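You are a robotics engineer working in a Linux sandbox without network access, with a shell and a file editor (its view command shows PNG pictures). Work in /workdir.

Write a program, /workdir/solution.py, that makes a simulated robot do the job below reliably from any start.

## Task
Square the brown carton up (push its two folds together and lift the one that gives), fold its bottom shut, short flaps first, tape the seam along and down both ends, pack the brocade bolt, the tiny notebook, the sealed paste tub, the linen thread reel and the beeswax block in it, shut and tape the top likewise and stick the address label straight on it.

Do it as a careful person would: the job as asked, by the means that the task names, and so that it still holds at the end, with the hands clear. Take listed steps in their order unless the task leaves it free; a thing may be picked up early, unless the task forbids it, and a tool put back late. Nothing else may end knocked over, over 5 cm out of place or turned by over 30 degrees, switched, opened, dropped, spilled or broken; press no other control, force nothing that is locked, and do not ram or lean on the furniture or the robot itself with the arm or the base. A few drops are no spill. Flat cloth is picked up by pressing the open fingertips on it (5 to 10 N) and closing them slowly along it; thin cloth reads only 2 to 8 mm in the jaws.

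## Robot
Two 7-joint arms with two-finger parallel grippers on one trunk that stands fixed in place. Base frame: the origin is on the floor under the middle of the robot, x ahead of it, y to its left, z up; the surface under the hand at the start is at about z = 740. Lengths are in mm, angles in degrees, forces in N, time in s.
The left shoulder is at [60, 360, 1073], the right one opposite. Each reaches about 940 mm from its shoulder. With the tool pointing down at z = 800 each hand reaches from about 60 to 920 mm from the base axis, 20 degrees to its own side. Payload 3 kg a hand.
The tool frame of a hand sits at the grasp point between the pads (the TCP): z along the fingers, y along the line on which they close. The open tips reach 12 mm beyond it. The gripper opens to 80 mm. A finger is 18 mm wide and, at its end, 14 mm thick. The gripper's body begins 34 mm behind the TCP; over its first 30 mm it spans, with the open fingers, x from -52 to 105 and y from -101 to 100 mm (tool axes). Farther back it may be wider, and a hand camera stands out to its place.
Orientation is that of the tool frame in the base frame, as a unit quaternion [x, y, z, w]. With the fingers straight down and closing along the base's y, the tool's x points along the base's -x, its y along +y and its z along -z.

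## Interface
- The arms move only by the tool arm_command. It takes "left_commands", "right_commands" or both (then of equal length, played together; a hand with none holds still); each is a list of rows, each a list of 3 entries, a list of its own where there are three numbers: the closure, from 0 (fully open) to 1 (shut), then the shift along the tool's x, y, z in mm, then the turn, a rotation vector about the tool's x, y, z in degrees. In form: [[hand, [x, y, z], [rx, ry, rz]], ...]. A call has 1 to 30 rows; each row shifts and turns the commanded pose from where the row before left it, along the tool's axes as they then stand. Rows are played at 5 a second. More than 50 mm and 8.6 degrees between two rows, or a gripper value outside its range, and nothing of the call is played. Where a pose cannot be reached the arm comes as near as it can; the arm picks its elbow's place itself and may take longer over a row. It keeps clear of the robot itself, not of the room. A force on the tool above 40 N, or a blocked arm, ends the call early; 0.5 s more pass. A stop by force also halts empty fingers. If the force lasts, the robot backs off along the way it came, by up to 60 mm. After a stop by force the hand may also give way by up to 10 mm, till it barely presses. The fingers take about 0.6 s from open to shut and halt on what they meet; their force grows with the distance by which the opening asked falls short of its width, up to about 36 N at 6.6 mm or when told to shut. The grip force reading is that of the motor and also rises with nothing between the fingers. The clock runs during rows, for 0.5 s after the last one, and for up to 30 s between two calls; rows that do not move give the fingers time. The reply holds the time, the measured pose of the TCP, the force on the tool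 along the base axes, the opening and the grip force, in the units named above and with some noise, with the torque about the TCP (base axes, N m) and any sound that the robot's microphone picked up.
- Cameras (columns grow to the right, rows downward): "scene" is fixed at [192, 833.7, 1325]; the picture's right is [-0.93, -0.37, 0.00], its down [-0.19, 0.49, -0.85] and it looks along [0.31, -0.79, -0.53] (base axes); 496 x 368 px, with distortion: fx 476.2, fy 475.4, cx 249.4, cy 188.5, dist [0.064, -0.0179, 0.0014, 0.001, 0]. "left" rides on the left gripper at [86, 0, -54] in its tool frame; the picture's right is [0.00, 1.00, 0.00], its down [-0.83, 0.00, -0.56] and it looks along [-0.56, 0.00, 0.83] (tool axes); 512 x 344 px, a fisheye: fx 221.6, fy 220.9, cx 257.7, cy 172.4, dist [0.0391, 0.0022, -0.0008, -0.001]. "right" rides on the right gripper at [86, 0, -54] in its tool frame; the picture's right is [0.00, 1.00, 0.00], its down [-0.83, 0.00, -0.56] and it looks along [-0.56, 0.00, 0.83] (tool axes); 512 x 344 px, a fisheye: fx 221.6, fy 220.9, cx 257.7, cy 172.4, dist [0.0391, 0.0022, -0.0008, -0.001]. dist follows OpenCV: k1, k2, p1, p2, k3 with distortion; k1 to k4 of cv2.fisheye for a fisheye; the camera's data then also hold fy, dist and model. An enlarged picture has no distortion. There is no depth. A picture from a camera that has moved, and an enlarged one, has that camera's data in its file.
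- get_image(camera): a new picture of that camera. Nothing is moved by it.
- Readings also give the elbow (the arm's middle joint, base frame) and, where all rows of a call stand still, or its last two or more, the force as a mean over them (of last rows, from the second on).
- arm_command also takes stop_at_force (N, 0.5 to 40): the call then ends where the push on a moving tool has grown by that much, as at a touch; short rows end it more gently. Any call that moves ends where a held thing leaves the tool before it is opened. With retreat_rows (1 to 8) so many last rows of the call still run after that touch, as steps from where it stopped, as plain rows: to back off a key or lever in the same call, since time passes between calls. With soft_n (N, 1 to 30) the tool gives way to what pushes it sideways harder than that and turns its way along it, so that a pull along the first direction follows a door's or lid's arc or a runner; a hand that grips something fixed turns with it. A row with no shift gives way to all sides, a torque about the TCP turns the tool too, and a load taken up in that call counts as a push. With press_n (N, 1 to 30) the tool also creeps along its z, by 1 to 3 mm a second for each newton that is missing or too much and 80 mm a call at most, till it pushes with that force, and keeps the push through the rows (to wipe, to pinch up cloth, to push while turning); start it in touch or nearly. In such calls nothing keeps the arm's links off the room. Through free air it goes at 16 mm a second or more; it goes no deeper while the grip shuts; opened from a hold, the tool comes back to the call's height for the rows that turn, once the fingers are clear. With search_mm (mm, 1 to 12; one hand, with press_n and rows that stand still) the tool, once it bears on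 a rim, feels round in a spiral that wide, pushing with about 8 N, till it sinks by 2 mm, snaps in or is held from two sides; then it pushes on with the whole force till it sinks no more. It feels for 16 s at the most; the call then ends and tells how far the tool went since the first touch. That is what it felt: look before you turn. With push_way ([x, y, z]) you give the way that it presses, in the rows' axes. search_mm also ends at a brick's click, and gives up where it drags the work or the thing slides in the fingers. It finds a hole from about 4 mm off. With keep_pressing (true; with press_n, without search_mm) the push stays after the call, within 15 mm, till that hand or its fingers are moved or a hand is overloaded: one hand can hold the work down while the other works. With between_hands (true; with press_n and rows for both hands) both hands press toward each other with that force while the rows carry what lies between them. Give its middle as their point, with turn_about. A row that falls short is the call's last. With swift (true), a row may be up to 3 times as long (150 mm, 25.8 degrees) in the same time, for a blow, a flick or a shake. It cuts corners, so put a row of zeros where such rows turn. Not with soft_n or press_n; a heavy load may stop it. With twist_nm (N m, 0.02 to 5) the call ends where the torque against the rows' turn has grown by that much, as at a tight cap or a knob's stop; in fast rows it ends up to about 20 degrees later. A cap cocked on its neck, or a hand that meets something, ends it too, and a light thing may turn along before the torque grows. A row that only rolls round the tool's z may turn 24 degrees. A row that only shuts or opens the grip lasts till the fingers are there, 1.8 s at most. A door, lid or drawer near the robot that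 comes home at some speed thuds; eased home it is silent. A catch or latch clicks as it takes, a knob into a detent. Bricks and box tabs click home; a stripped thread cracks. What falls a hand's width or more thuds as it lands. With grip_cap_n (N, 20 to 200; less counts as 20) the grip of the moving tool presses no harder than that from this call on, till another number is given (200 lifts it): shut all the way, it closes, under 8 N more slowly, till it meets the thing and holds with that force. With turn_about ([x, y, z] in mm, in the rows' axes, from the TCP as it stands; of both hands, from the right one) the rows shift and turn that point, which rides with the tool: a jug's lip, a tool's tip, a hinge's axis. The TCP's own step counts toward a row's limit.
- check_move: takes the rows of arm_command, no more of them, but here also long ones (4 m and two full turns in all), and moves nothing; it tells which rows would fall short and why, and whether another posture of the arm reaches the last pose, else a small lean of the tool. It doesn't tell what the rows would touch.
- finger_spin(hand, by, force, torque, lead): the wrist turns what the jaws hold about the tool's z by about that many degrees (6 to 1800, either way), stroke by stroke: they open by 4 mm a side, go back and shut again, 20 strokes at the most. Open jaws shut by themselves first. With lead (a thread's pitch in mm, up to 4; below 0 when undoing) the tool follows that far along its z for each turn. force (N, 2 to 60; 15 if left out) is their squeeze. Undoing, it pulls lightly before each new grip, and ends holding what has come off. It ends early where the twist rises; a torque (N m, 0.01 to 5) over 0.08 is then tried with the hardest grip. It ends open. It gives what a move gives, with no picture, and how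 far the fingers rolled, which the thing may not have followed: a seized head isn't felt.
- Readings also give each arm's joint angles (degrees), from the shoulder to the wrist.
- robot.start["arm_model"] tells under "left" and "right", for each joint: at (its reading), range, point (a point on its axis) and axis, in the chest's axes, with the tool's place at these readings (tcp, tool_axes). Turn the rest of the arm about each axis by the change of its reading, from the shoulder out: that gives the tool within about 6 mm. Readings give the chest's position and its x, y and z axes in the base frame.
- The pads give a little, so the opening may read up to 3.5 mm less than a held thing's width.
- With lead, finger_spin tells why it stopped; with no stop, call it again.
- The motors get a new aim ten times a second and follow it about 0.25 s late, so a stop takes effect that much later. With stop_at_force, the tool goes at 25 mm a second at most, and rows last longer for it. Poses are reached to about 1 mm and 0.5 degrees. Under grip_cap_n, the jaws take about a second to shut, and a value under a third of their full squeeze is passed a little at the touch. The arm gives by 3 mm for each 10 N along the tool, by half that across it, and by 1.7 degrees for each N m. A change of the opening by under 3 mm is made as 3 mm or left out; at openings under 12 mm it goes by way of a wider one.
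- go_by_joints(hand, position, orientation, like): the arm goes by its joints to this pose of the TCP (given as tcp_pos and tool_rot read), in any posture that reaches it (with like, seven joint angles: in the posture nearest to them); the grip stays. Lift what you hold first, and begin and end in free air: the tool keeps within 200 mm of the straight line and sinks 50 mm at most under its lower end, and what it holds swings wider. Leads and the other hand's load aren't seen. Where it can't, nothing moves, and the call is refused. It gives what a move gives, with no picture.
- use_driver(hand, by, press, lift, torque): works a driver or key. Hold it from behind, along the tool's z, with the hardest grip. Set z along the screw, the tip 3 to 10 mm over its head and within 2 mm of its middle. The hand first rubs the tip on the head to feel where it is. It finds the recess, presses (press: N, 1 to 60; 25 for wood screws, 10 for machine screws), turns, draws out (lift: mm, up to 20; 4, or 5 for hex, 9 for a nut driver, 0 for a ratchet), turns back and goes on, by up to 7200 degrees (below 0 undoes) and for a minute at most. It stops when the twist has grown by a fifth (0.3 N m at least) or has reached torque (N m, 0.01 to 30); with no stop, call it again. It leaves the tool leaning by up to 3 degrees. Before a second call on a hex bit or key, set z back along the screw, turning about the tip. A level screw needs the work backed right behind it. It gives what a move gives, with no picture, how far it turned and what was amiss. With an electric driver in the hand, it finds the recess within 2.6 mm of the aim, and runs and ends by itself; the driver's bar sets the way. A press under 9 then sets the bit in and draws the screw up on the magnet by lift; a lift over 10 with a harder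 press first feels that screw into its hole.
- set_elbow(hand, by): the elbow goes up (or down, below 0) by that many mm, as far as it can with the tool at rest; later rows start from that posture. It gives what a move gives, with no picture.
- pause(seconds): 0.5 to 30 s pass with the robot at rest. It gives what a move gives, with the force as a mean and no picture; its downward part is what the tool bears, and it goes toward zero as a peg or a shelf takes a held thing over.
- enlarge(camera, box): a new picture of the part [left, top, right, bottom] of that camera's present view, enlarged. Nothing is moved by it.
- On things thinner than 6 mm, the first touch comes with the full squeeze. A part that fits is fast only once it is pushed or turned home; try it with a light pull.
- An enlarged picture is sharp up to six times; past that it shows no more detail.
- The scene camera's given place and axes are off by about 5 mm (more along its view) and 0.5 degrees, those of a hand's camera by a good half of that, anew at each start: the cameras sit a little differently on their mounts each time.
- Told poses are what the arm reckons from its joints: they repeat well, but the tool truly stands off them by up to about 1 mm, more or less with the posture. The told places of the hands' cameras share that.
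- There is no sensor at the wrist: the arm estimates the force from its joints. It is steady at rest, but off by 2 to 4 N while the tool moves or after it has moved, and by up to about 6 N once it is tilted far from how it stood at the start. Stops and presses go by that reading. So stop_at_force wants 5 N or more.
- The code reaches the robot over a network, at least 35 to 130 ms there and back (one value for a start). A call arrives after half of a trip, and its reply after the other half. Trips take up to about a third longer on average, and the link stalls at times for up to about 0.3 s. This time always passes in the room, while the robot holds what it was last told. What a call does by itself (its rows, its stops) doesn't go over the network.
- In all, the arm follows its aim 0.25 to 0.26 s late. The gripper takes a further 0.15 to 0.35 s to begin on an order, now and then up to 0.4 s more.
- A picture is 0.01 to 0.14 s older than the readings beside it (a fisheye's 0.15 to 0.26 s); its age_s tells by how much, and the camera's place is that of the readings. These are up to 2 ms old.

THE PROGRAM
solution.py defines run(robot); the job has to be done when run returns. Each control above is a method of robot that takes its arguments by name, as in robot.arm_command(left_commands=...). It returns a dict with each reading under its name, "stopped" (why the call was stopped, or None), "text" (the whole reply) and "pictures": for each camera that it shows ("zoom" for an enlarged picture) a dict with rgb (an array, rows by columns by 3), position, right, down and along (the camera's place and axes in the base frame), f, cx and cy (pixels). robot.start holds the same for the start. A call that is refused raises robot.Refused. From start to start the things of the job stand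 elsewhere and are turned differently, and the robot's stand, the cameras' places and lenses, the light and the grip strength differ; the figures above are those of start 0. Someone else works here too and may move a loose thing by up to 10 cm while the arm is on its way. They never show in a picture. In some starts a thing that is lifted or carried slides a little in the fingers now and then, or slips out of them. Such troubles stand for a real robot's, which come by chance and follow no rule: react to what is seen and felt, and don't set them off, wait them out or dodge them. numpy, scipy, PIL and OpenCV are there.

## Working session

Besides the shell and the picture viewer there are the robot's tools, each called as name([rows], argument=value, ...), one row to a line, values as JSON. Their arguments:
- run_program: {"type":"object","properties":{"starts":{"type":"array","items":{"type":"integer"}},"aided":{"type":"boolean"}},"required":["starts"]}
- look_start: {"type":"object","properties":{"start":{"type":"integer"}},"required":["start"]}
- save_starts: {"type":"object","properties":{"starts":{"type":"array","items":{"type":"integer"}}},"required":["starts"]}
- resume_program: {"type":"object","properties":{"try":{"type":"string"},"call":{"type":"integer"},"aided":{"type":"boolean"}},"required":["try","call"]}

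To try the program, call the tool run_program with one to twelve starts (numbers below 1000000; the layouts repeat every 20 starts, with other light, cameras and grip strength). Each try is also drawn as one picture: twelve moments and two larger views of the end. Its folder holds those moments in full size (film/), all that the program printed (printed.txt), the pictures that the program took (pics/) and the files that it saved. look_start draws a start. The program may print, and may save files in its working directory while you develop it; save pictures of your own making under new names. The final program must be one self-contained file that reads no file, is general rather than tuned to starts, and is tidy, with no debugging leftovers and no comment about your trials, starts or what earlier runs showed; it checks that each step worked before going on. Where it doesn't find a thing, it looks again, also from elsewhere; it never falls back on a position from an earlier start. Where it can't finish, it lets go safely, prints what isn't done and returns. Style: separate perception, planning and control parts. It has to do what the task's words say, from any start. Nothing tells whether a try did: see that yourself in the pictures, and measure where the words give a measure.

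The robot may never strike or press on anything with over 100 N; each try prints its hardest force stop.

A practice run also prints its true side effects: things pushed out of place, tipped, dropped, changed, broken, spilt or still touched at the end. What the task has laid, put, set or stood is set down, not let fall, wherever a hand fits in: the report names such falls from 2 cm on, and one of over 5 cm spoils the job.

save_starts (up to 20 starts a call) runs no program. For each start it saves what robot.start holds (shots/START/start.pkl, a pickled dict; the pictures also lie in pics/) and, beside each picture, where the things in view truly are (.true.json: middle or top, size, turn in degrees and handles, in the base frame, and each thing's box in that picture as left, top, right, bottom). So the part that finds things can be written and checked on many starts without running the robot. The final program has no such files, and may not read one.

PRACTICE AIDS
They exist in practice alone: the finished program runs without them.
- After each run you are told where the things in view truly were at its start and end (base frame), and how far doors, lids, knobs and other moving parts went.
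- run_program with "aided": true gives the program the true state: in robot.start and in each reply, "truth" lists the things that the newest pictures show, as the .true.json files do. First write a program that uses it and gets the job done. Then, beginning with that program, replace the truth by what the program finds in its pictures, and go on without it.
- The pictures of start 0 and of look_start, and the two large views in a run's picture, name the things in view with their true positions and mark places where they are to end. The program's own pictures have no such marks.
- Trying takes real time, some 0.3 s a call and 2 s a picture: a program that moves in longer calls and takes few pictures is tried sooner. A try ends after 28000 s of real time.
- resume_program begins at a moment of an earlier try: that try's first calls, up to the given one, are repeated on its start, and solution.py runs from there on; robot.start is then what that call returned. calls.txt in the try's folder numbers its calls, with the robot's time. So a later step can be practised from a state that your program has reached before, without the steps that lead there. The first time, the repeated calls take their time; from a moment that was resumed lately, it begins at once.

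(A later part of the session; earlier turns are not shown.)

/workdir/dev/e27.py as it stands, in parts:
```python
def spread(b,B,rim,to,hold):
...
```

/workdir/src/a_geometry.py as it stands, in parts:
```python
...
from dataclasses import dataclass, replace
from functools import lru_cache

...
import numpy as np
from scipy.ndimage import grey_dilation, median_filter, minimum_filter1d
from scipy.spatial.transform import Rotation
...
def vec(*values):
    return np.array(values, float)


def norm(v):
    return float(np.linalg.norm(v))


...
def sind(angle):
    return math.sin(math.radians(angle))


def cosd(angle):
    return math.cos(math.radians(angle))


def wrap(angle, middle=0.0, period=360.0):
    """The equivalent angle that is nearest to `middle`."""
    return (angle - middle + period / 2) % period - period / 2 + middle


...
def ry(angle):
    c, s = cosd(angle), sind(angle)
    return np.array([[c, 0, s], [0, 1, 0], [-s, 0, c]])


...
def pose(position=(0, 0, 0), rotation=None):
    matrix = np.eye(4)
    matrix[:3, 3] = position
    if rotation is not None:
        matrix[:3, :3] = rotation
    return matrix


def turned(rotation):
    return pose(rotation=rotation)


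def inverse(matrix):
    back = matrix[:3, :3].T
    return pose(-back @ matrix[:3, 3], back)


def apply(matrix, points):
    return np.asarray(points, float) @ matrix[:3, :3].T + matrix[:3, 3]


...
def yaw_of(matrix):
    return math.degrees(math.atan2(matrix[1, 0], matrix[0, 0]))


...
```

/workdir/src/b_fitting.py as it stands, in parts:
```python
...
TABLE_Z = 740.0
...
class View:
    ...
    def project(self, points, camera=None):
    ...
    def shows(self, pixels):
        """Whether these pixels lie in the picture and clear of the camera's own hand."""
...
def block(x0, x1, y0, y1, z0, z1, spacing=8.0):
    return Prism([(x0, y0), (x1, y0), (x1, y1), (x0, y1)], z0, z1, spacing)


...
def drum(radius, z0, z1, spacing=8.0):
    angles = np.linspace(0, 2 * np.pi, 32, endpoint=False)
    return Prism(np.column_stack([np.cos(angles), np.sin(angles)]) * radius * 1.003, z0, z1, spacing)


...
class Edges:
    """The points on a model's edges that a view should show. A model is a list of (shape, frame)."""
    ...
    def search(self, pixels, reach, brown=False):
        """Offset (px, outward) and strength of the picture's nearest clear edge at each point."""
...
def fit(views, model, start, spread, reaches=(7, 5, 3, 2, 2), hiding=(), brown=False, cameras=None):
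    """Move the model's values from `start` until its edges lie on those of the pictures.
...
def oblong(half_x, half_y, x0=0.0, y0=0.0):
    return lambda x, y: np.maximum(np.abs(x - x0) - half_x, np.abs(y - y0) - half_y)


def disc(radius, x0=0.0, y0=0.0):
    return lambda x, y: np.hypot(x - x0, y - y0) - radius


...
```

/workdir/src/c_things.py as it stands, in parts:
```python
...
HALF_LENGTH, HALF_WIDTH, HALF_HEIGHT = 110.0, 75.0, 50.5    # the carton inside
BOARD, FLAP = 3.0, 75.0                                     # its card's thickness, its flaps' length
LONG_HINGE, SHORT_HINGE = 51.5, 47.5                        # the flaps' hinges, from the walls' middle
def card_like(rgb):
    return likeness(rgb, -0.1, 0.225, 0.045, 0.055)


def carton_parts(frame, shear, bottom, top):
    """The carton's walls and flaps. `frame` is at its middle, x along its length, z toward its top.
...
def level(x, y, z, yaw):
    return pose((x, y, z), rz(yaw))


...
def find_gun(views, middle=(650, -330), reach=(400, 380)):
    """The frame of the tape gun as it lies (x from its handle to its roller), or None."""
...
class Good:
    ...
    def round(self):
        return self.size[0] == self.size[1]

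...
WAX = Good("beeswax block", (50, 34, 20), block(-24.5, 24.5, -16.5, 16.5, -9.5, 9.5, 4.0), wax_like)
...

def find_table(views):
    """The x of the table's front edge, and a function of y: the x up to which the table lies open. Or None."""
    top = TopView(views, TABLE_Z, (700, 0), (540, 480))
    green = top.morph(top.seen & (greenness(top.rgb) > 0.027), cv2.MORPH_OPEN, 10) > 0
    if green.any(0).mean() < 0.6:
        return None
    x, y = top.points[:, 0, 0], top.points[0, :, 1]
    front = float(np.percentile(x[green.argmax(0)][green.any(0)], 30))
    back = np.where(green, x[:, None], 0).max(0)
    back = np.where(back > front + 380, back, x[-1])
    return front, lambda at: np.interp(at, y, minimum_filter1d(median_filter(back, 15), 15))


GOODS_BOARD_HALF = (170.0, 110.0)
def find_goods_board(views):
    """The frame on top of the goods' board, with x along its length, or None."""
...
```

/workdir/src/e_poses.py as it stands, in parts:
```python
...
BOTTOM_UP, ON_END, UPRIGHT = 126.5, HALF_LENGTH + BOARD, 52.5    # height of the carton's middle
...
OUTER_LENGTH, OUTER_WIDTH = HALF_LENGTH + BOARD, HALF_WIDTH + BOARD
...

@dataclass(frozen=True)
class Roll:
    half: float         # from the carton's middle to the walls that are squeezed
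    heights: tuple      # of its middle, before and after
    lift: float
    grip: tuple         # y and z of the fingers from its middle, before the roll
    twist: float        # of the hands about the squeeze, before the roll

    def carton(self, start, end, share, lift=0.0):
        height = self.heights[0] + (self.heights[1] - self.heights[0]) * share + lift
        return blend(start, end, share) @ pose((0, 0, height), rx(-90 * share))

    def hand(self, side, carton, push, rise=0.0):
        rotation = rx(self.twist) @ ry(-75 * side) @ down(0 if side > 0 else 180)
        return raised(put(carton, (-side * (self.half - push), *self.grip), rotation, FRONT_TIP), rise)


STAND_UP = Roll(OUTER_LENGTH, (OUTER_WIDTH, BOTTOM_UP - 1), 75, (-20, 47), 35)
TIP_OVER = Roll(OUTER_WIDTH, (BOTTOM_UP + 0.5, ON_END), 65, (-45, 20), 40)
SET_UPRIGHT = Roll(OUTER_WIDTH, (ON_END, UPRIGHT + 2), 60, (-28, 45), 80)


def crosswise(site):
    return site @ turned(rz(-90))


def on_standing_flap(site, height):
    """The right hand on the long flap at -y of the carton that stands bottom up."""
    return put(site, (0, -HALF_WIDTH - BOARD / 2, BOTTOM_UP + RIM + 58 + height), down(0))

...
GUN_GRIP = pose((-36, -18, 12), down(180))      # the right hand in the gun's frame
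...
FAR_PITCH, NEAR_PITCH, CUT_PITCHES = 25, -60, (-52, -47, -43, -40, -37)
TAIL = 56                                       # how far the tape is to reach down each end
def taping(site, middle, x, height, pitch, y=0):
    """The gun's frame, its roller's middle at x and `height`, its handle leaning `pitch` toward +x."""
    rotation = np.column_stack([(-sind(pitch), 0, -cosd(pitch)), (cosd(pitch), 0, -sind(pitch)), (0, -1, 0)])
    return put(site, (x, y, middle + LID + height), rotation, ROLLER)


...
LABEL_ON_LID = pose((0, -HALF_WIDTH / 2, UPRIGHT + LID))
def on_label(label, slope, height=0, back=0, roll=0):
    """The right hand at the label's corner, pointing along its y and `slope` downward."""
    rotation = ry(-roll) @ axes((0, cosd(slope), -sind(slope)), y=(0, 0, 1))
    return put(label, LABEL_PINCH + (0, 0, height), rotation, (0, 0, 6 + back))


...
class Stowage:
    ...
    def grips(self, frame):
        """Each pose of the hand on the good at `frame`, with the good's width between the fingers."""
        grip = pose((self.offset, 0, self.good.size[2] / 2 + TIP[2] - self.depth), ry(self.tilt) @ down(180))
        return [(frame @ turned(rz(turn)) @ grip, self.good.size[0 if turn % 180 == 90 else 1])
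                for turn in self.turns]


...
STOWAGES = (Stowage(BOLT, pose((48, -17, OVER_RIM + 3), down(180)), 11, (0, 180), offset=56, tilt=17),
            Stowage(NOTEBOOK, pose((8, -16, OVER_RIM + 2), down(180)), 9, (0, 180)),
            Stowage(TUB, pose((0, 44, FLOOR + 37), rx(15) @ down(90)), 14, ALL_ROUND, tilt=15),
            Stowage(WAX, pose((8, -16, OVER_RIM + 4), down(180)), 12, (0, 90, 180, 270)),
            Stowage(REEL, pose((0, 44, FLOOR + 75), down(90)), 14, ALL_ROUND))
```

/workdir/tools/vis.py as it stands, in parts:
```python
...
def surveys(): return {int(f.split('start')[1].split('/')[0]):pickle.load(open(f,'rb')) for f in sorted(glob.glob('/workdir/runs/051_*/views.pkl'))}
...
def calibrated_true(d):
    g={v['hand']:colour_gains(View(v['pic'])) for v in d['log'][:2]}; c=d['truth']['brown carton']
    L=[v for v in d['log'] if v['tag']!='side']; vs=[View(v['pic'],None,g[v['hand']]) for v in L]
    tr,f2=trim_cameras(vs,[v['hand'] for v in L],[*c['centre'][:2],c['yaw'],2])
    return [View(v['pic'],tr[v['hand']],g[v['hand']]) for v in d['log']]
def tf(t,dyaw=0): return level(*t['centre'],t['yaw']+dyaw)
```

run_program(starts=[109])

```text
start 109: the program ran to its end; ended at 122 s after 1100 calls; force stops 0; side effects: none; picture: runs/052_start109/film.png
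truly, at the start (base frame, mm): brown carton middle [670.0, 23.0, 742.0], turned -83.0 degrees; brocade bolt middle [714.0, 277.0, 758.0], turned 146.0 degrees; brown carton inside top [626.0, 17.0, 818.0], turned -83.0 degrees; tiny notebook middle [610.0, 296.0, 755.0], turned 140.0 degrees; sealed paste tub middle [672.0, 381.0, 765.0], turned 144.0 degrees; linen thread reel middle [729.0, 469.0, 765.0], turned 144.0 degrees; beeswax block middle [792.0, 394.0, 756.0], turned 152.0 degrees; address label middle [748.0, -477.0, 821.0], turned -93.0 degrees; brown carton back bottom flap middle [601.0, -137.0, 751.0], turned to 0.0 degrees (shut 90.0, open 0.0); brown carton back wall middle [689.0, -126.0, 751.0], turned to 178.0 degrees (shut 90.0, open 0.0); brown carton back top flap middle [777.0, -115.0, 751.0], turned to 0.0 degrees (shut 90.0, open 0.0); brown carton front bottom flap middle [582.0, 12.0, 742.0], turned to 0.0 degrees (shut 90.0, open 0.0); goods board middle [715.0, 356.0, 743.0], turned 144.0 degrees; red tape gun middle [767.0, -324.0, 775.0], turned -3.0 degrees; brown carton left bottom flap middle [582.0, 47.0, 748.0], turned to 0.0 degrees (shut 90.0, open 0.0); brown carton left wall middle [666.0, 58.0, 748.0], turned to 2.0 degrees (shut 90.0, open 0.0)
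truly, at the end (base frame, mm): brown carton middle [670.0, 23.0, 742.0], turned -83.0 degrees; brocade bolt middle [714.0, 277.0, 758.0], turned 146.0 degrees; brown carton inside top [626.0, 17.0, 818.0], turned -83.0 degrees; tiny notebook middle [610.0, 296.0, 755.0], turned 140.0 degrees; sealed paste tub middle [672.0, 381.0, 765.0], turned 144.0 degrees; linen thread reel middle [729.0, 469.0, 765.0], turned 144.0 degrees; beeswax block middle [792.0, 394.0, 756.0], turned 152.0 degrees; address label middle [748.0, -477.0, 821.0], turned -93.0 degrees; brown carton back bottom flap middle [601.0, -137.0, 751.0], turned to 0.0 degrees (shut 90.0, open 0.0); brown carton back wall middle [689.0, -126.0, 751.0], turned to 178.0 degrees (shut 90.0, open 0.0); brown carton back top flap middle [777.0, -115.0, 751.0], turned to 0.0 degrees (shut 90.0, open 0.0); brown carton front bottom flap middle [582.0, 12.0, 742.0], turned to 0.0 degrees (shut 90.0, open 0.0); goods board middle [715.0, 356.0, 743.0], turned 144.0 degrees; red tape gun middle [767.0, -324.0, 775.0], turned -3.0 degrees; brown carton left bottom flap middle [582.0, 47.0, 748.0], turned to 0.0 degrees (shut 90.0, open 0.0); brown carton left wall middle [666.0, 58.0, 748.0], turned to 2.0 degrees (shut 90.0, open 0.0)
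truly, parts that move: brown carton back bottom flap turns from 90 (shut) to 0 (open) degrees: 0 at the start, 0 to 0 on the way, 0 at the end; brown carton back wall turns from 90 (shut) to 0 (open) degrees: 178 at the start, 178 to 178 on the way, 178 at the end; brown carton back top flap turns from 90 (shut) to 0 (open) degrees: 0 at the start, 0 to 0 on the way, 0 at the end; brown carton front bottom flap turns from 90 (shut) to 0 (open) degrees: 0 at the start, 0 to 0 on the way, 0 at the end; brown carton left bottom flap turns from 90 (shut) to 0 (open) degrees: 0 at the start, 0 to 0 on the way, 0 at the end; brown carton left wall turns from 90 (shut) to 0 (open) degrees: 2 at the start, 2 to 2 on the way, 2 at the end
['stopped', 'text', 'right hand would fall short', 'pictures'] 440.1582443714142
```

```bash
cd /workdir; f=runs/052_start109/log.txt; cut -d' ' -f5- $f | sed 's/[0-9.]\+/N/g' | cut -c1-420 | sort | uniq -c | sort -rn | head -6; grep -m2 -v "short: no\|none" $f | cut -c1-500
```

```text
    944 every row is in reach
     20 right hand would fall short: row N, N, N (row N: the arm is stretched; short by N mm and N degrees; another posture of the arm reaches the last pose)
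     17 right hand would fall short: row N, N, N, N (row N: joint N at its end (N is at the shoulder); short by N mm and N degrees; another posture of the arm reaches the last pose)
     15 right hand would fall short: row N, N, N (row N: joint N at its end (N is at the shoulder); short by N mm and N degrees; no clear posture reaches the last pose from here; it does with the tool turned by [-N, N, N] degrees about the base axes)
     15 right hand would fall short: row N, N (row N: the arm is stretched; short by N mm and N degrees; another posture of the arm reaches the last pose)
     13 right hand would fall short: row N (row N: joint N at its end (N is at the shoulder); short by N mm and N degrees; another posture of the arm reaches the last pose)
440 10 0 far25b every row is in reach
440 10 0 far12b every row is in reach
```

```bash
cd /workdir; python3 - <<'E'
import re,collections
D=collections.OrderedDict()
for l in open('runs/052_start109/log.txt'):
    x,yaw,y,k,t=l.split(' ',4); L=D.setdefault((x,yaw),collections.OrderedDict()).setdefault(y,[])
    if 'every row' not in t:
        m=re.search(r'row (\d+): (the arm is stretched|joint \d|[^;]*)[^;]*;? ?(?:short by (\d+))?',t)
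        L.append('%s.%s%s%s'%(k.replace('short','s').replace('far','f').replace('near','n'),m[1],'S' if 'stretched' in m[2] else m[2].replace('joint ','j')[:12]+':',m[3] or '') if m else k+t[:30])
for k,v in D.items(): print(*k,' | '.join(' '.join(a) for a in v.values()))
E
```

```text
440 10 nb.5j4:70 nt.5j4:59 |  |  | 
440 0 nb.5the arm woul:29 |  |  | 
440 -10  | nb.5j5:35 | nb.5j5:59 | nb.5j5:74
440 -20 nb.5j5:98 sLb.4the arm woul:100 sLt.2the arm woul:43 flipr.2j4:87 | nb.5j5:129 nt.5j5:118 | nb.4j5:20 nt.5j5:146 flipr.3j5:78 | nb.4j5:46 nt.4j5:52 flipr.2j5:19
440 -30 nb.4j5:41 sLb.2j1:22 nt.4j5:35 sLt.2the arm woul:54 flipr.2j4:112 | nb.4j5:88 nt.4j5:99 flipr.2j5:29 | nb.4j5:114 nt.4j5:138 flipr.2j5:30 | nb.4j5:166 nt.4j5:158 flipr.2j5:29
490 10 nb.5j4:23 |  |  | 
490 0  |  |  | 
490 -10  |  | nb.5j5:11 | nb.5j5:26
490 -20 nb.5j5:58 sLb.4the arm woul:47 sLt.4the arm woul:66 | nb.5j5:86 | nb.5j5:120 nt.5j5:105 | nb.4j5:6 nt.5j1:135
490 -30 nb.4j5:9 sLb.2the arm woul:33 nt.4j5:20 sLt.2the arm woul:31 | nb.4j5:49 nt.4j5:34 flipr.2j5:13 | nb.4j5:85 nt.4j5:80 flipr.2j5:35 | nb.4j5:113 nt.4j1:113 sR.2the arm woul:30 flipr.2j5:29
540 10  |  | f25b.3S16 f25t.3S19 | f25b.3S62 f25t.3S60 f12t.4S54
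540 0  |  |  | 
540 -10  |  |  | 
540 -20 nb.5j5:11 sLt.2the arm woul:11 | nb.5j5:46 | nb.5j5:72 | nb.5j5:99 nt.5j5:85 sR.2the arm woul:14
540 -30 nb.5j5:111 sLb.4the arm woul:86 nt.5j5:90 sLt.2the arm woul:32 | nb.4j5:11 nt.4j5:21 | nb.4j5:49 nt.4j5:53 flipr.2j5:19 | nb.4j5:85 nt.4j5:85 sR.2the arm woul:45 flipr.2j5:24
570 10 f25t.4j5:53 | f25b.3S34 f25t.3S34 | f25b.3S74 f25t.3S70 f12t.4S75 | f25b.3S117 f12b.3S66 f25t.3S110 f12t.3S60
570 0  |  | f25t.4S21 | f25b.3S25 f25t.3S26
570 -10  |  |  | 
570 -20 sLb.4the arm woul:96 sLt.2the arm woul:11 | nb.5j5:20 | nb.5j5:49 | nb.5j5:72 nt.5j5:41 sR.2the arm woul:23
570 -30 nb.5j5:87 sLb.2the arm woul:18 sLt.2the arm woul:42 | nb.5j5:131 nt.5j5:143 | nb.4j5:13 nt.4j5:13 flipr.2j5:12 | nb.4j5:47 nt.4j5:63 sR.2the arm woul:54 flipr.2j5:29
600 10 f25b.3S77 f25t.3S71 | f25b.3S105 f12b.3S32 f25t.3S97 f12t.3S27 | f25b.3S143 f12b.3S88 f25t.3S131 f12t.3S77 | f25b.3S182 f12b.3S154 f25t.3S168 f12t.3S132
600 0 sLb.2S6 | f25t.3S5 | f25b.3S34 f25t.3S35 | f25b.3S70 f12b.3S22 f25t.3S68 f12t.3S21
600 -10 sLb.2S23 sLt.2S9 |  |  | f25t.4S42
600 -20 sLb.2S40 sLt.2S23 |  | nb.5j5:22 | nb.5j5:42 sR.2the arm woul:34
600 -30 nb.5j5:70 sLb.2S57 sLt.2S38 | nb.5j5:104 nt.5j5:90 | nb.5j5:146 nt.5j5:122 flipr.7j5:8 | nb.4j5:24 nt.4j5:24 sR.2the arm woul:63 flipr.2j5:18
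```

```bash
cd /workdir
cat > src/f_site.py <<'E'
# =============================================================================
# Planning: where the carton is to stand, and how to take each good
# =============================================================================

HAND_HULL = np.array(
    [(x, y, z) for x in (-26, 26) for y in (-101, -50, 0, 50, 101) for z in (-34, -108)]
    + [(x, y, z) for x, z in ((96, -47), (108, -65), (-52, -44), (-52, -80)) for y in (-16, 16)]
    + [(50 * cosd(a), 50 * sind(a), z) for a in range(0, 360, 60) for z in (-150, -200, -250)])
GUN_HULL = np.array([(x, y, z) for z in (-29, 29) for x, y in (
    (-153, -29), (-153, -7), (-19, 9), (-3, 47), (35, 63), (73, 47), (89, 9), (153, -50))])


class Room:
    """How high things stand above each spot of the table."""

    CELL, CORNER = 5.0, vec(-200, -800)

    def __init__(self, front, back, goods_board, gun):
        self.front = front
        x, y = np.mgrid[0:300, 0:320] * self.CELL + self.CORNER[:, None, None]
        cells = np.stack([x, y, np.zeros_like(x)], -1)
        height = np.where(x > back(y), np.minimum(15 + (x - back(y)) / math.tan(math.radians(24)), 270), -50.0)
        height[np.hypot(x, y) < 55] = 400
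        for frame, outline, top in ((goods_board, oblong(*GOODS_BOARD_HALF), 8),
                                    (goods_board, oblong(GOODS_BOARD_HALF[0] - 15, GOODS_BOARD_HALF[1] - 15), 44),
                                    (gun, oblong(170, 145, 1, -75.5), 8),
                                    (gun, oblong(153, 12, 0, -18), 58), (gun, disc(54, 35, 9), 64),
                                    (gun, oblong(72, 59, 12, -154), 82)):
            local = apply(inverse(frame), cells)
            inside = outline(local[..., 0], local[..., 1]) < 0
            height[inside] = np.maximum(height[inside], top)
        across = np.hypot(*np.mgrid[-8:9, -8:9]) * self.CELL
        self.height = grey_dilation(height, structure=-across)

    def clearance(self, points):
        """About how far the points stay from everything but the table, up to some 40 mm."""
        index = np.rint((points[..., :2] - self.CORNER) / self.CELL).astype(int)
        index = np.clip(index, 0, np.array(self.height.shape) - 1)
        return points[..., 2] - TABLE_Z - self.height[index[..., 0], index[..., 1]]


def swept_points():
    """Groups of points, in the site's frame, that the carton, the hands and the gun will pass."""
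    site = pose()
    rolls = [roll.hand(side, roll.carton(crosswise(site), crosswise(site), share), push, rise)
             for roll in (TIP_OVER, SET_UPRIGHT) for side in (1, -1) for share in (0, 1)
             for push, rise in ((4, 0), (-28, 0), (-50, 20))]
    guns = [taping(site, UPRIGHT, x, -TAIL, pitch)
            for x, pitch in ((135, FAR_PITCH), (-130, NEAR_PITCH), (-140, CUT_PITCHES[-1]))]
    label = on_label(LABEL_ON_LID, 5, 18)
    rim = [(OUTER_LENGTH * cosd(a) * 1.2, OUTER_LENGTH * sind(a) * 1.2, 0) for a in range(0, 360, 15)]
    return (np.array(rim), np.vstack([apply(hand, HAND_HULL) for hand in rolls]), apply(label, HAND_HULL),
            np.vstack([apply(gun, GUN_HULL) for gun in guns] + [apply(gun @ GUN_GRIP, HAND_HULL) for gun in guns]))


def off_open_carton(site, hand):
    """How far the low parts of a hand stay from the upright carton with its long flaps spread."""
    points = apply(inverse(site) @ hand, HAND_HULL)
    points = points[points[:, 2] < UPRIGHT + LONG_HINGE + 40]
    return oblong(OUTER_LENGTH, OUTER_WIDTH + FLAP)(points[:, 0], points[:, 1]).min()


def choose_grip(stow, frame, site):
    """The (hand, width, clearance) that keeps clear of the carton, suits the wrist and turns least."""
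    def cost(option):
        hand, _, clearance = option
        bearing = wrap(yaw_of(hand), 100)
        return (max(0, 25 - clearance) * 10 + max(0, abs(bearing - 100) - 135) * 20
                + abs(bearing - wrap(yaw_of(site @ stow.release), 100)))

    return min(((hand, width, off_open_carton(site, hand)) for hand, width in stow.grips(frame)), key=cost)


def choose_site(room, goods):
    """The site where both arms reach all they must and there is the most room, and its tightest clearance."""
    groups = swept_points()
    best = (np.inf, None, None)
    for x in np.arange(max(440, room.front + 100), max(601, room.front + 101), 6):
        for y in np.arange(10, 171, 6):
            site = level(x, y, TABLE_Z, np.interp(x, (440, 480, 525, 580), (4, 0, 0, -10)))
            gaps = [room.clearance(apply(site, points)).min() for points in groups]
            gaps += [choose_grip(stow, goods[stow.good.name], site)[2] for stow in STOWAGES if stow.good.name in goods]
            cost = (((x - 510) / 25) ** 2 + ((y - 80) / 25) ** 2 + (max(0, room.front + 135 - x) / 8) ** 2
                    + sum((max(0, 22 - g) / 4) ** 2 for g in gaps))
            if cost < best[0]:
                best = (cost, site, gaps)
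    return best[1], best[2]


E
cat > /tmp/t7.py <<'E'
exec(open('/workdir/tools/vis.py').read())
for n,d in surveys().items():
    tr=d['truth']; vs=calibrated_true(d); t=time.time(); f,b=find_table(vs)
    G=find_gun([vs[5]]); room=Room(f,b,find_goods_board(vs),G)
    goods={s.good.name:tf(tr[s.good.name],0 if s.good is WAX else 90) for s in STOWAGES}
    S,g=choose_site(room,goods); print(n,f,S[:2,3],round(yaw_of(S)),np.round(g),'%.1f'%(time.time()-t))
E
python3 /tmp/t7.py
```

```text
100 301.0 [470.  10.] 1 [  3.   6.  75. -46. 172.  91.  59.  77.  26.] 4.6
101 400.0 [542.  34.] -3 [ 50.  18.  54.  69. 162. 285. 162.  48.  76.] 4.3
102 349.0 [479. 100.] 0 [ 50.  22.  44.  21. 125. 128. 181. 132. 227.] 4.3
104 298.0 [470.  10.] 1 [-44.  -8.  75. -19. 116.  56.   6.  17. -46.] 4.6
105 400.0 [530.  82.] -1 [ 50.  21.  75.  78. 185. 153.  85. 125.  76.] 4.3
106 349.0 [479.  52.] 0 [ 50.  16.  69.  28. 159. 238. 134.  61.  54.] 4.6
109 499.0 [599.  16.] -10 [ 35.   1.  75.  86.  92.  23. 147. 149. 263.] 3.7
112 250.0 [470.  10.] 1 [  27.   -3.   49. -106.    4.   21.  106.  165.  228.] 4.5
114 400.0 [530.  34.] -1 [ 32.   1.  75.  60. 123. 226. 104.  62.  23.] 4.1
116 400.0 [536.  28.] -2 [ 50.  20.  73.  69.  72. 120. 161. 110. 197.] 4.0
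117 349.0 [497.  28.] 0 [ 27.   1.  75.  47.  24.  75. 107.  57. 131.] 4.6
119 298.0 [458. 118.] 2 [ 50.   1.  75. -24.  75.  15.  13.  92.  58.] 4.4
```

```bash
cd /workdir; python3 - <<'E'
s=open('src/f_site.py').read()
i=s.index('class Room'); j=s.index('def swept_points')
s=s[:i]+'''@dataclass
class Room:
    """What stands around the carton."""
    table: Table
    goods_board: np.ndarray
    gun: np.ndarray

    def clearance(self, points):
        """The least distance of the points from the leaflet, the boards, their loads and the robot's column."""
        x, y, z = points[:, 0], points[:, 1], points[:, 2] - TABLE_Z
        least = np.minimum((self.table.open_to(y) - x) * cosd(24) + z * sind(24), np.hypot(x, y) - 55)
        half_x, half_y = GOODS_BOARD_HALF
        for frame, solids in ((self.goods_board, ((oblong(half_x, half_y), 6), (oblong(half_x - 18, half_y - 18), 44))),
                              (self.gun, ((oblong(170, 145, 1, -75.5), 6), (oblong(65, 11, -88, -18), 50),
                                          (oblong(35, 26, 120, -36), 64), (disc(54, 35, 9), 64),
                                          (oblong(72, 59, 12, -154), 82)))):
            local = apply(inverse(frame), points)
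            for outline, top in solids:
                beside, above = outline(local[:, 0], local[:, 1]), z - top
                inside = np.minimum(np.maximum(beside, above), 0)
                least = np.minimum(least, np.hypot(np.maximum(beside, 0), np.maximum(above, 0)) + inside)
        return float(least.min())


FOOTPRINT = np.array([(OUTER_LENGTH * a, OUTER_WIDTH * b, 0) for a in np.linspace(-1, 1, 9)
                      for b in np.linspace(-1, 1, 5) if abs(a) == 1 or abs(b) == 1])


'''+s[j:]
s=s.replace('''    rim = [(OUTER_LENGTH * cosd(a) * 1.2, OUTER_LENGTH * sind(a) * 1.2, 0) for a in range(0, 360, 15)]
    return (np.array(rim), ''','''    return (FOOTPRINT, ''')
i=s.index('def choose_site')
s=s[:i]+'''def choose_site(room, goods):
    """The site where both arms reach all they must and there is the most room."""
    groups = swept_points()

    def cost(site):
        x, y = site[:2, 3]
        gaps = [room.clearance(apply(site, points)) for points in groups]
        gaps += [choose_grip(stow, goods[stow.good.name], site)[2] for stow in STOWAGES if stow.good.name in goods]
        return (((x - 510) / 25) ** 2 + ((y - 80) / 25) ** 2 + (max(0, room.table.front + 135 - x) / 8) ** 2
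                + sum((max(0, 20 - gap) / 3) ** 2 for gap in gaps))

    nearest = max(440, room.table.front + 100)
    return min((level(x, y, TABLE_Z, np.interp(x, (440, 480, 525, 580), (4, 0, 0, -10)))
                for x in np.arange(nearest, max(601, nearest + 1), 8)
                for y in np.arange(np.interp(x, (440, 490, 540, 600), (45, 0, -30, 40)), 171, 8)), key=cost)


def choose_stand(room, site):
    """Where the carton is first stood, crosswise, before it is turned onto its site."""
    def cost(stand):
        shift = norm(stand[:2, 3] - site[:2, 3])
        return shift / 10 + max(0, 20 - room.clearance(apply(stand, FOOTPRINT)))

    return min((level(site[0, 3], site[1, 3] + dy, TABLE_Z, -90) for dy in range(-100, 101, 10)), key=cost)


'''
open('src/f_site.py','w').write(s)

s=open('src/a_geometry.py').read()
s=s.replace('grey_dilation, ','').replace('from functools import lru_cache','from functools import lru_cache, partial')
open('src/a_geometry.py','w').write(s)

s=open('src/c_things.py').read()
s=s.replace('''def find_table(views):
    """The x of the table's front edge, and a function of y: the x up to which the table lies open. Or None."""
''','''@dataclass
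class Table:
    front: float        # x of its front edge
    across: np.ndarray  # values of y, and for each the x at which the leaflet or the wall begins
    back: np.ndarray

    def open_to(self, y):
        return np.interp(y, self.across, self.back)


def find_table(views):
''').replace("return front, lambda at: np.interp(at, y, minimum_filter1d(median_filter(back, 15), 15))","return Table(front, y, minimum_filter1d(median_filter(back, 15), 15))")
open('src/c_things.py','w').write(s)
E
cat > src/d_carton.py <<'E'
# =============================================================================
# Perception: following the carton through its states
# =============================================================================

HAND_SHAPES = (block(-33, 33, -103, 103, -108, -32), drum(55, -330, -108), block(-11, 11, -56, 56, -34, 14),
               block(20, 112, -18, 18, -100, -44))
SHUT = 90.0
BOTTOM_UP, ON_END, UPRIGHT = 126.5, HALF_LENGTH + BOARD, 52.5    # height of the carton's middle
LONG_FLAPS, SHORT_FLAPS = [4, 6], [5, 7]                        # their places among a standing carton's values


def standing_carton(middle, values):
    """The carton on its top flaps, on an end wall or on its bottom, by the height of its `middle`.

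    The values are x, y, yaw, the shear angle, and the angles of the upper (on end: the far) flaps.
    """
    x, y, yaw, shear = values[:4]
    frame = level(x, y, TABLE_Z + middle, yaw) @ turned(ry(90 if middle == ON_END else 0))
    return carton_parts(frame, shear, np.full(4, SHUT if middle == UPRIGHT else 0.0), values[4:8])


def evidence(views, parts, hiding, only=None):
    """How much the pictures speak for the model's edges (or for those of the parts `only`)."""
    total = 0.0
    for view in views:
        edges = Edges(view, parts, hiding)
        offset, strength = edges.search(view.project(edges.points(parts)), 4, brown=True)
        vote = np.minimum(strength / 0.15, 1) * np.exp(-(offset / 2.5) ** 2) - np.where(edges.outer, 0.5, 0.3)
        total += vote.sum() if only is None else vote[np.isin(edges.part, only)].sum()
    return total


def likely_places(views, model, values, hiding, count=3):
    """The model's values, shifted and turned to where its outline best parts card from surroundings."""
    shifts = np.mgrid[-132:133:6, -132:133:6, 0:1].reshape(3, -1).T
    cards = [cv2.GaussianBlur(card_like(view.smooth), (0, 0), 1.5) for view in views]
    ranked = []
    for turn in range(-36, 37, 6):
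        trial = np.array(values, float)
        trial[2] += turn
        parts, score = model(trial), np.zeros(len(shifts))
        for view, card in zip(views, cards):
            edges = Edges(view, parts, hiding)
            points, outward = edges.points(parts)[edges.outer][::2], edges.outward[edges.outer][::2]
            if len(points):
                pixels = view.project(points + shifts[:, None])
                inside, outside = (cv2.remap(card, np.float32(pixels + outward * k), None, cv2.INTER_LINEAR)
                                   for k in (-4, 4))
                score += ((inside - outside) * view.shows(pixels)).sum(1)
        trial[:2] += shifts[score.argmax(), :2]
        ranked.append((score.max(), trial))
    return [trial for _, trial in sorted(ranked, key=lambda item: -item[0])[:count]]


def follow_carton(views, model, guess, loose, hiding=(), enough=0.7):
    """Fit the carton, beginning at `guess` and searching around it if it is not there.

    `loose` maps the index of each angle that is not known well to the values it may have.
    """
    spread = np.zeros(len(guess))
    spread[:4] = 15, 15, 8, 0.5 if len(guess) > 4 and guess[3] > 85 else 3
    spread[4:] = 3
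    spread[list(loose)] = 10

    def settle(values):
        values = fit(views, model, values, spread, (9, 6, 4), hiding, brown=True).values
        for index, angles in loose.items():
            trials = [np.concatenate([values[:index], [angle], values[index + 1:]]) for angle in angles]
            only = None if index == 3 else [3 * (index - 4) + 1]
            values = max(trials, key=lambda trial: evidence(views, model(trial), hiding, only))
        return fit(views, model, values, spread, (6, 4, 3, 2, 2), hiding, brown=True)

    best = settle(guess)
    if best.support < enough:
        best = max([best] + [settle(place) for place in likely_places(views, model, guess, hiding)],
                   key=lambda found: found.support * min(found.count, best.count + 1))
    return best


E
sed -i '/^BOTTOM_UP, ON_END, UPRIGHT/d' src/e_poses.py
cat > /tmp/t7.py <<'E'
exec(open('/workdir/tools/vis.py').read())
F=crosswise(pose())
for r in (TIP_OVER,SET_UPRIGHT):
  for tw in (30,40,50,60,70,80,90):
    q=replace(r,twist=tw); print(tw,[round(apply(q.hand(1,q.carton(F,F,k),-28),HAND_HULL)[:,2].min()) for k in (0,1)],end='; ')
  print()
for n,d in surveys().items():
    tr=d['truth']; vs=calibrated_true(d); t=time.time()
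    G=find_gun([vs[5]]); room=Room(find_table(vs),find_goods_board(vs),G)
    goods={s.good.name:tf(tr[s.good.name],0 if s.good is WAX else 90) for s in STOWAGES}
    S=choose_site(room,goods); g=[room.clearance(apply(S,p)) for p in swept_points()]+[choose_grip(s,goods[s.good.name],S)[2] for s in STOWAGES]
    print(n,room.table.front,S[:2,3],round(yaw_of(S)),np.round(g),choose_stand(room,S)[1,3],'%.1f'%(time.time()-t))
E
python3 /tmp/t7.py
```

```text
30 [78, 60]; 40 [65, 67]; 50 [56, 76]; 60 [49, 89]; 70 [45, 103]; 80 [44, 111]; 90 [46, 114]; 
30 [89, -16]; 40 [76, -9]; 50 [67, 1]; 60 [60, 13]; 70 [56, 27]; 80 [55, 36]; 90 [57, 38]; 
100 301.0 [464.   23.4] 2 [ 52.   1.  81.  16. 157.  98.  44.  63.  12.] 13.399999999999999 4.5
101 400.0 [532.   30.8] -1 [134.  18.  52.  61. 163. 283. 159.  49.  74.] 30.8 3.9
102 349.0 [497.   91.8] 0 [124.  18.  43.  19. 119. 137. 189. 140. 236.] 91.8 4.4
104 298.0 [512.  -13.2] 0 [ 20.  -2.  53. -14. 142.  59.  19.  30. -22.] -43.2 4.2
105 400.0 [532.   86.8] -1 [107.  19.  62.  58. 181. 149.  86. 121.  72.] 86.8 3.9
106 349.0 [481.   56.1] 0 [102.  16.  58.  36. 155. 235. 130.  57.  50.] 56.1 4.3
109 499.0 [599.   38.8] -10 [ 50.  -7.  96.  87.  69.  29. 125. 126. 240.] 38.83333333333334 3.4
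112 250.0 [440.  45.] 4 [ 40.  -1.  51.   4.  15.   1.  65. 119. 188.] 35.0 4.4
114 400.0 [532.   -9.2] -1 [120.  15.  52.  50. 166. 270. 148.  56.  63.] -9.2 3.9
116 400.0 [516.   80.4] 0 [ 73.  18.  95.  70.  56.  65. 103.  83. 154.] 80.4 4.1
117 349.0 [505.  -9.] 0 [129.  12.  58.  39.  20. 112. 144.  92. 168.] -9.0 4.4
119 298.0 [456.   94.6] 2 [109.  18.  67.  17.  79.  19.  35. 115.  82.] 94.6 4.1
```

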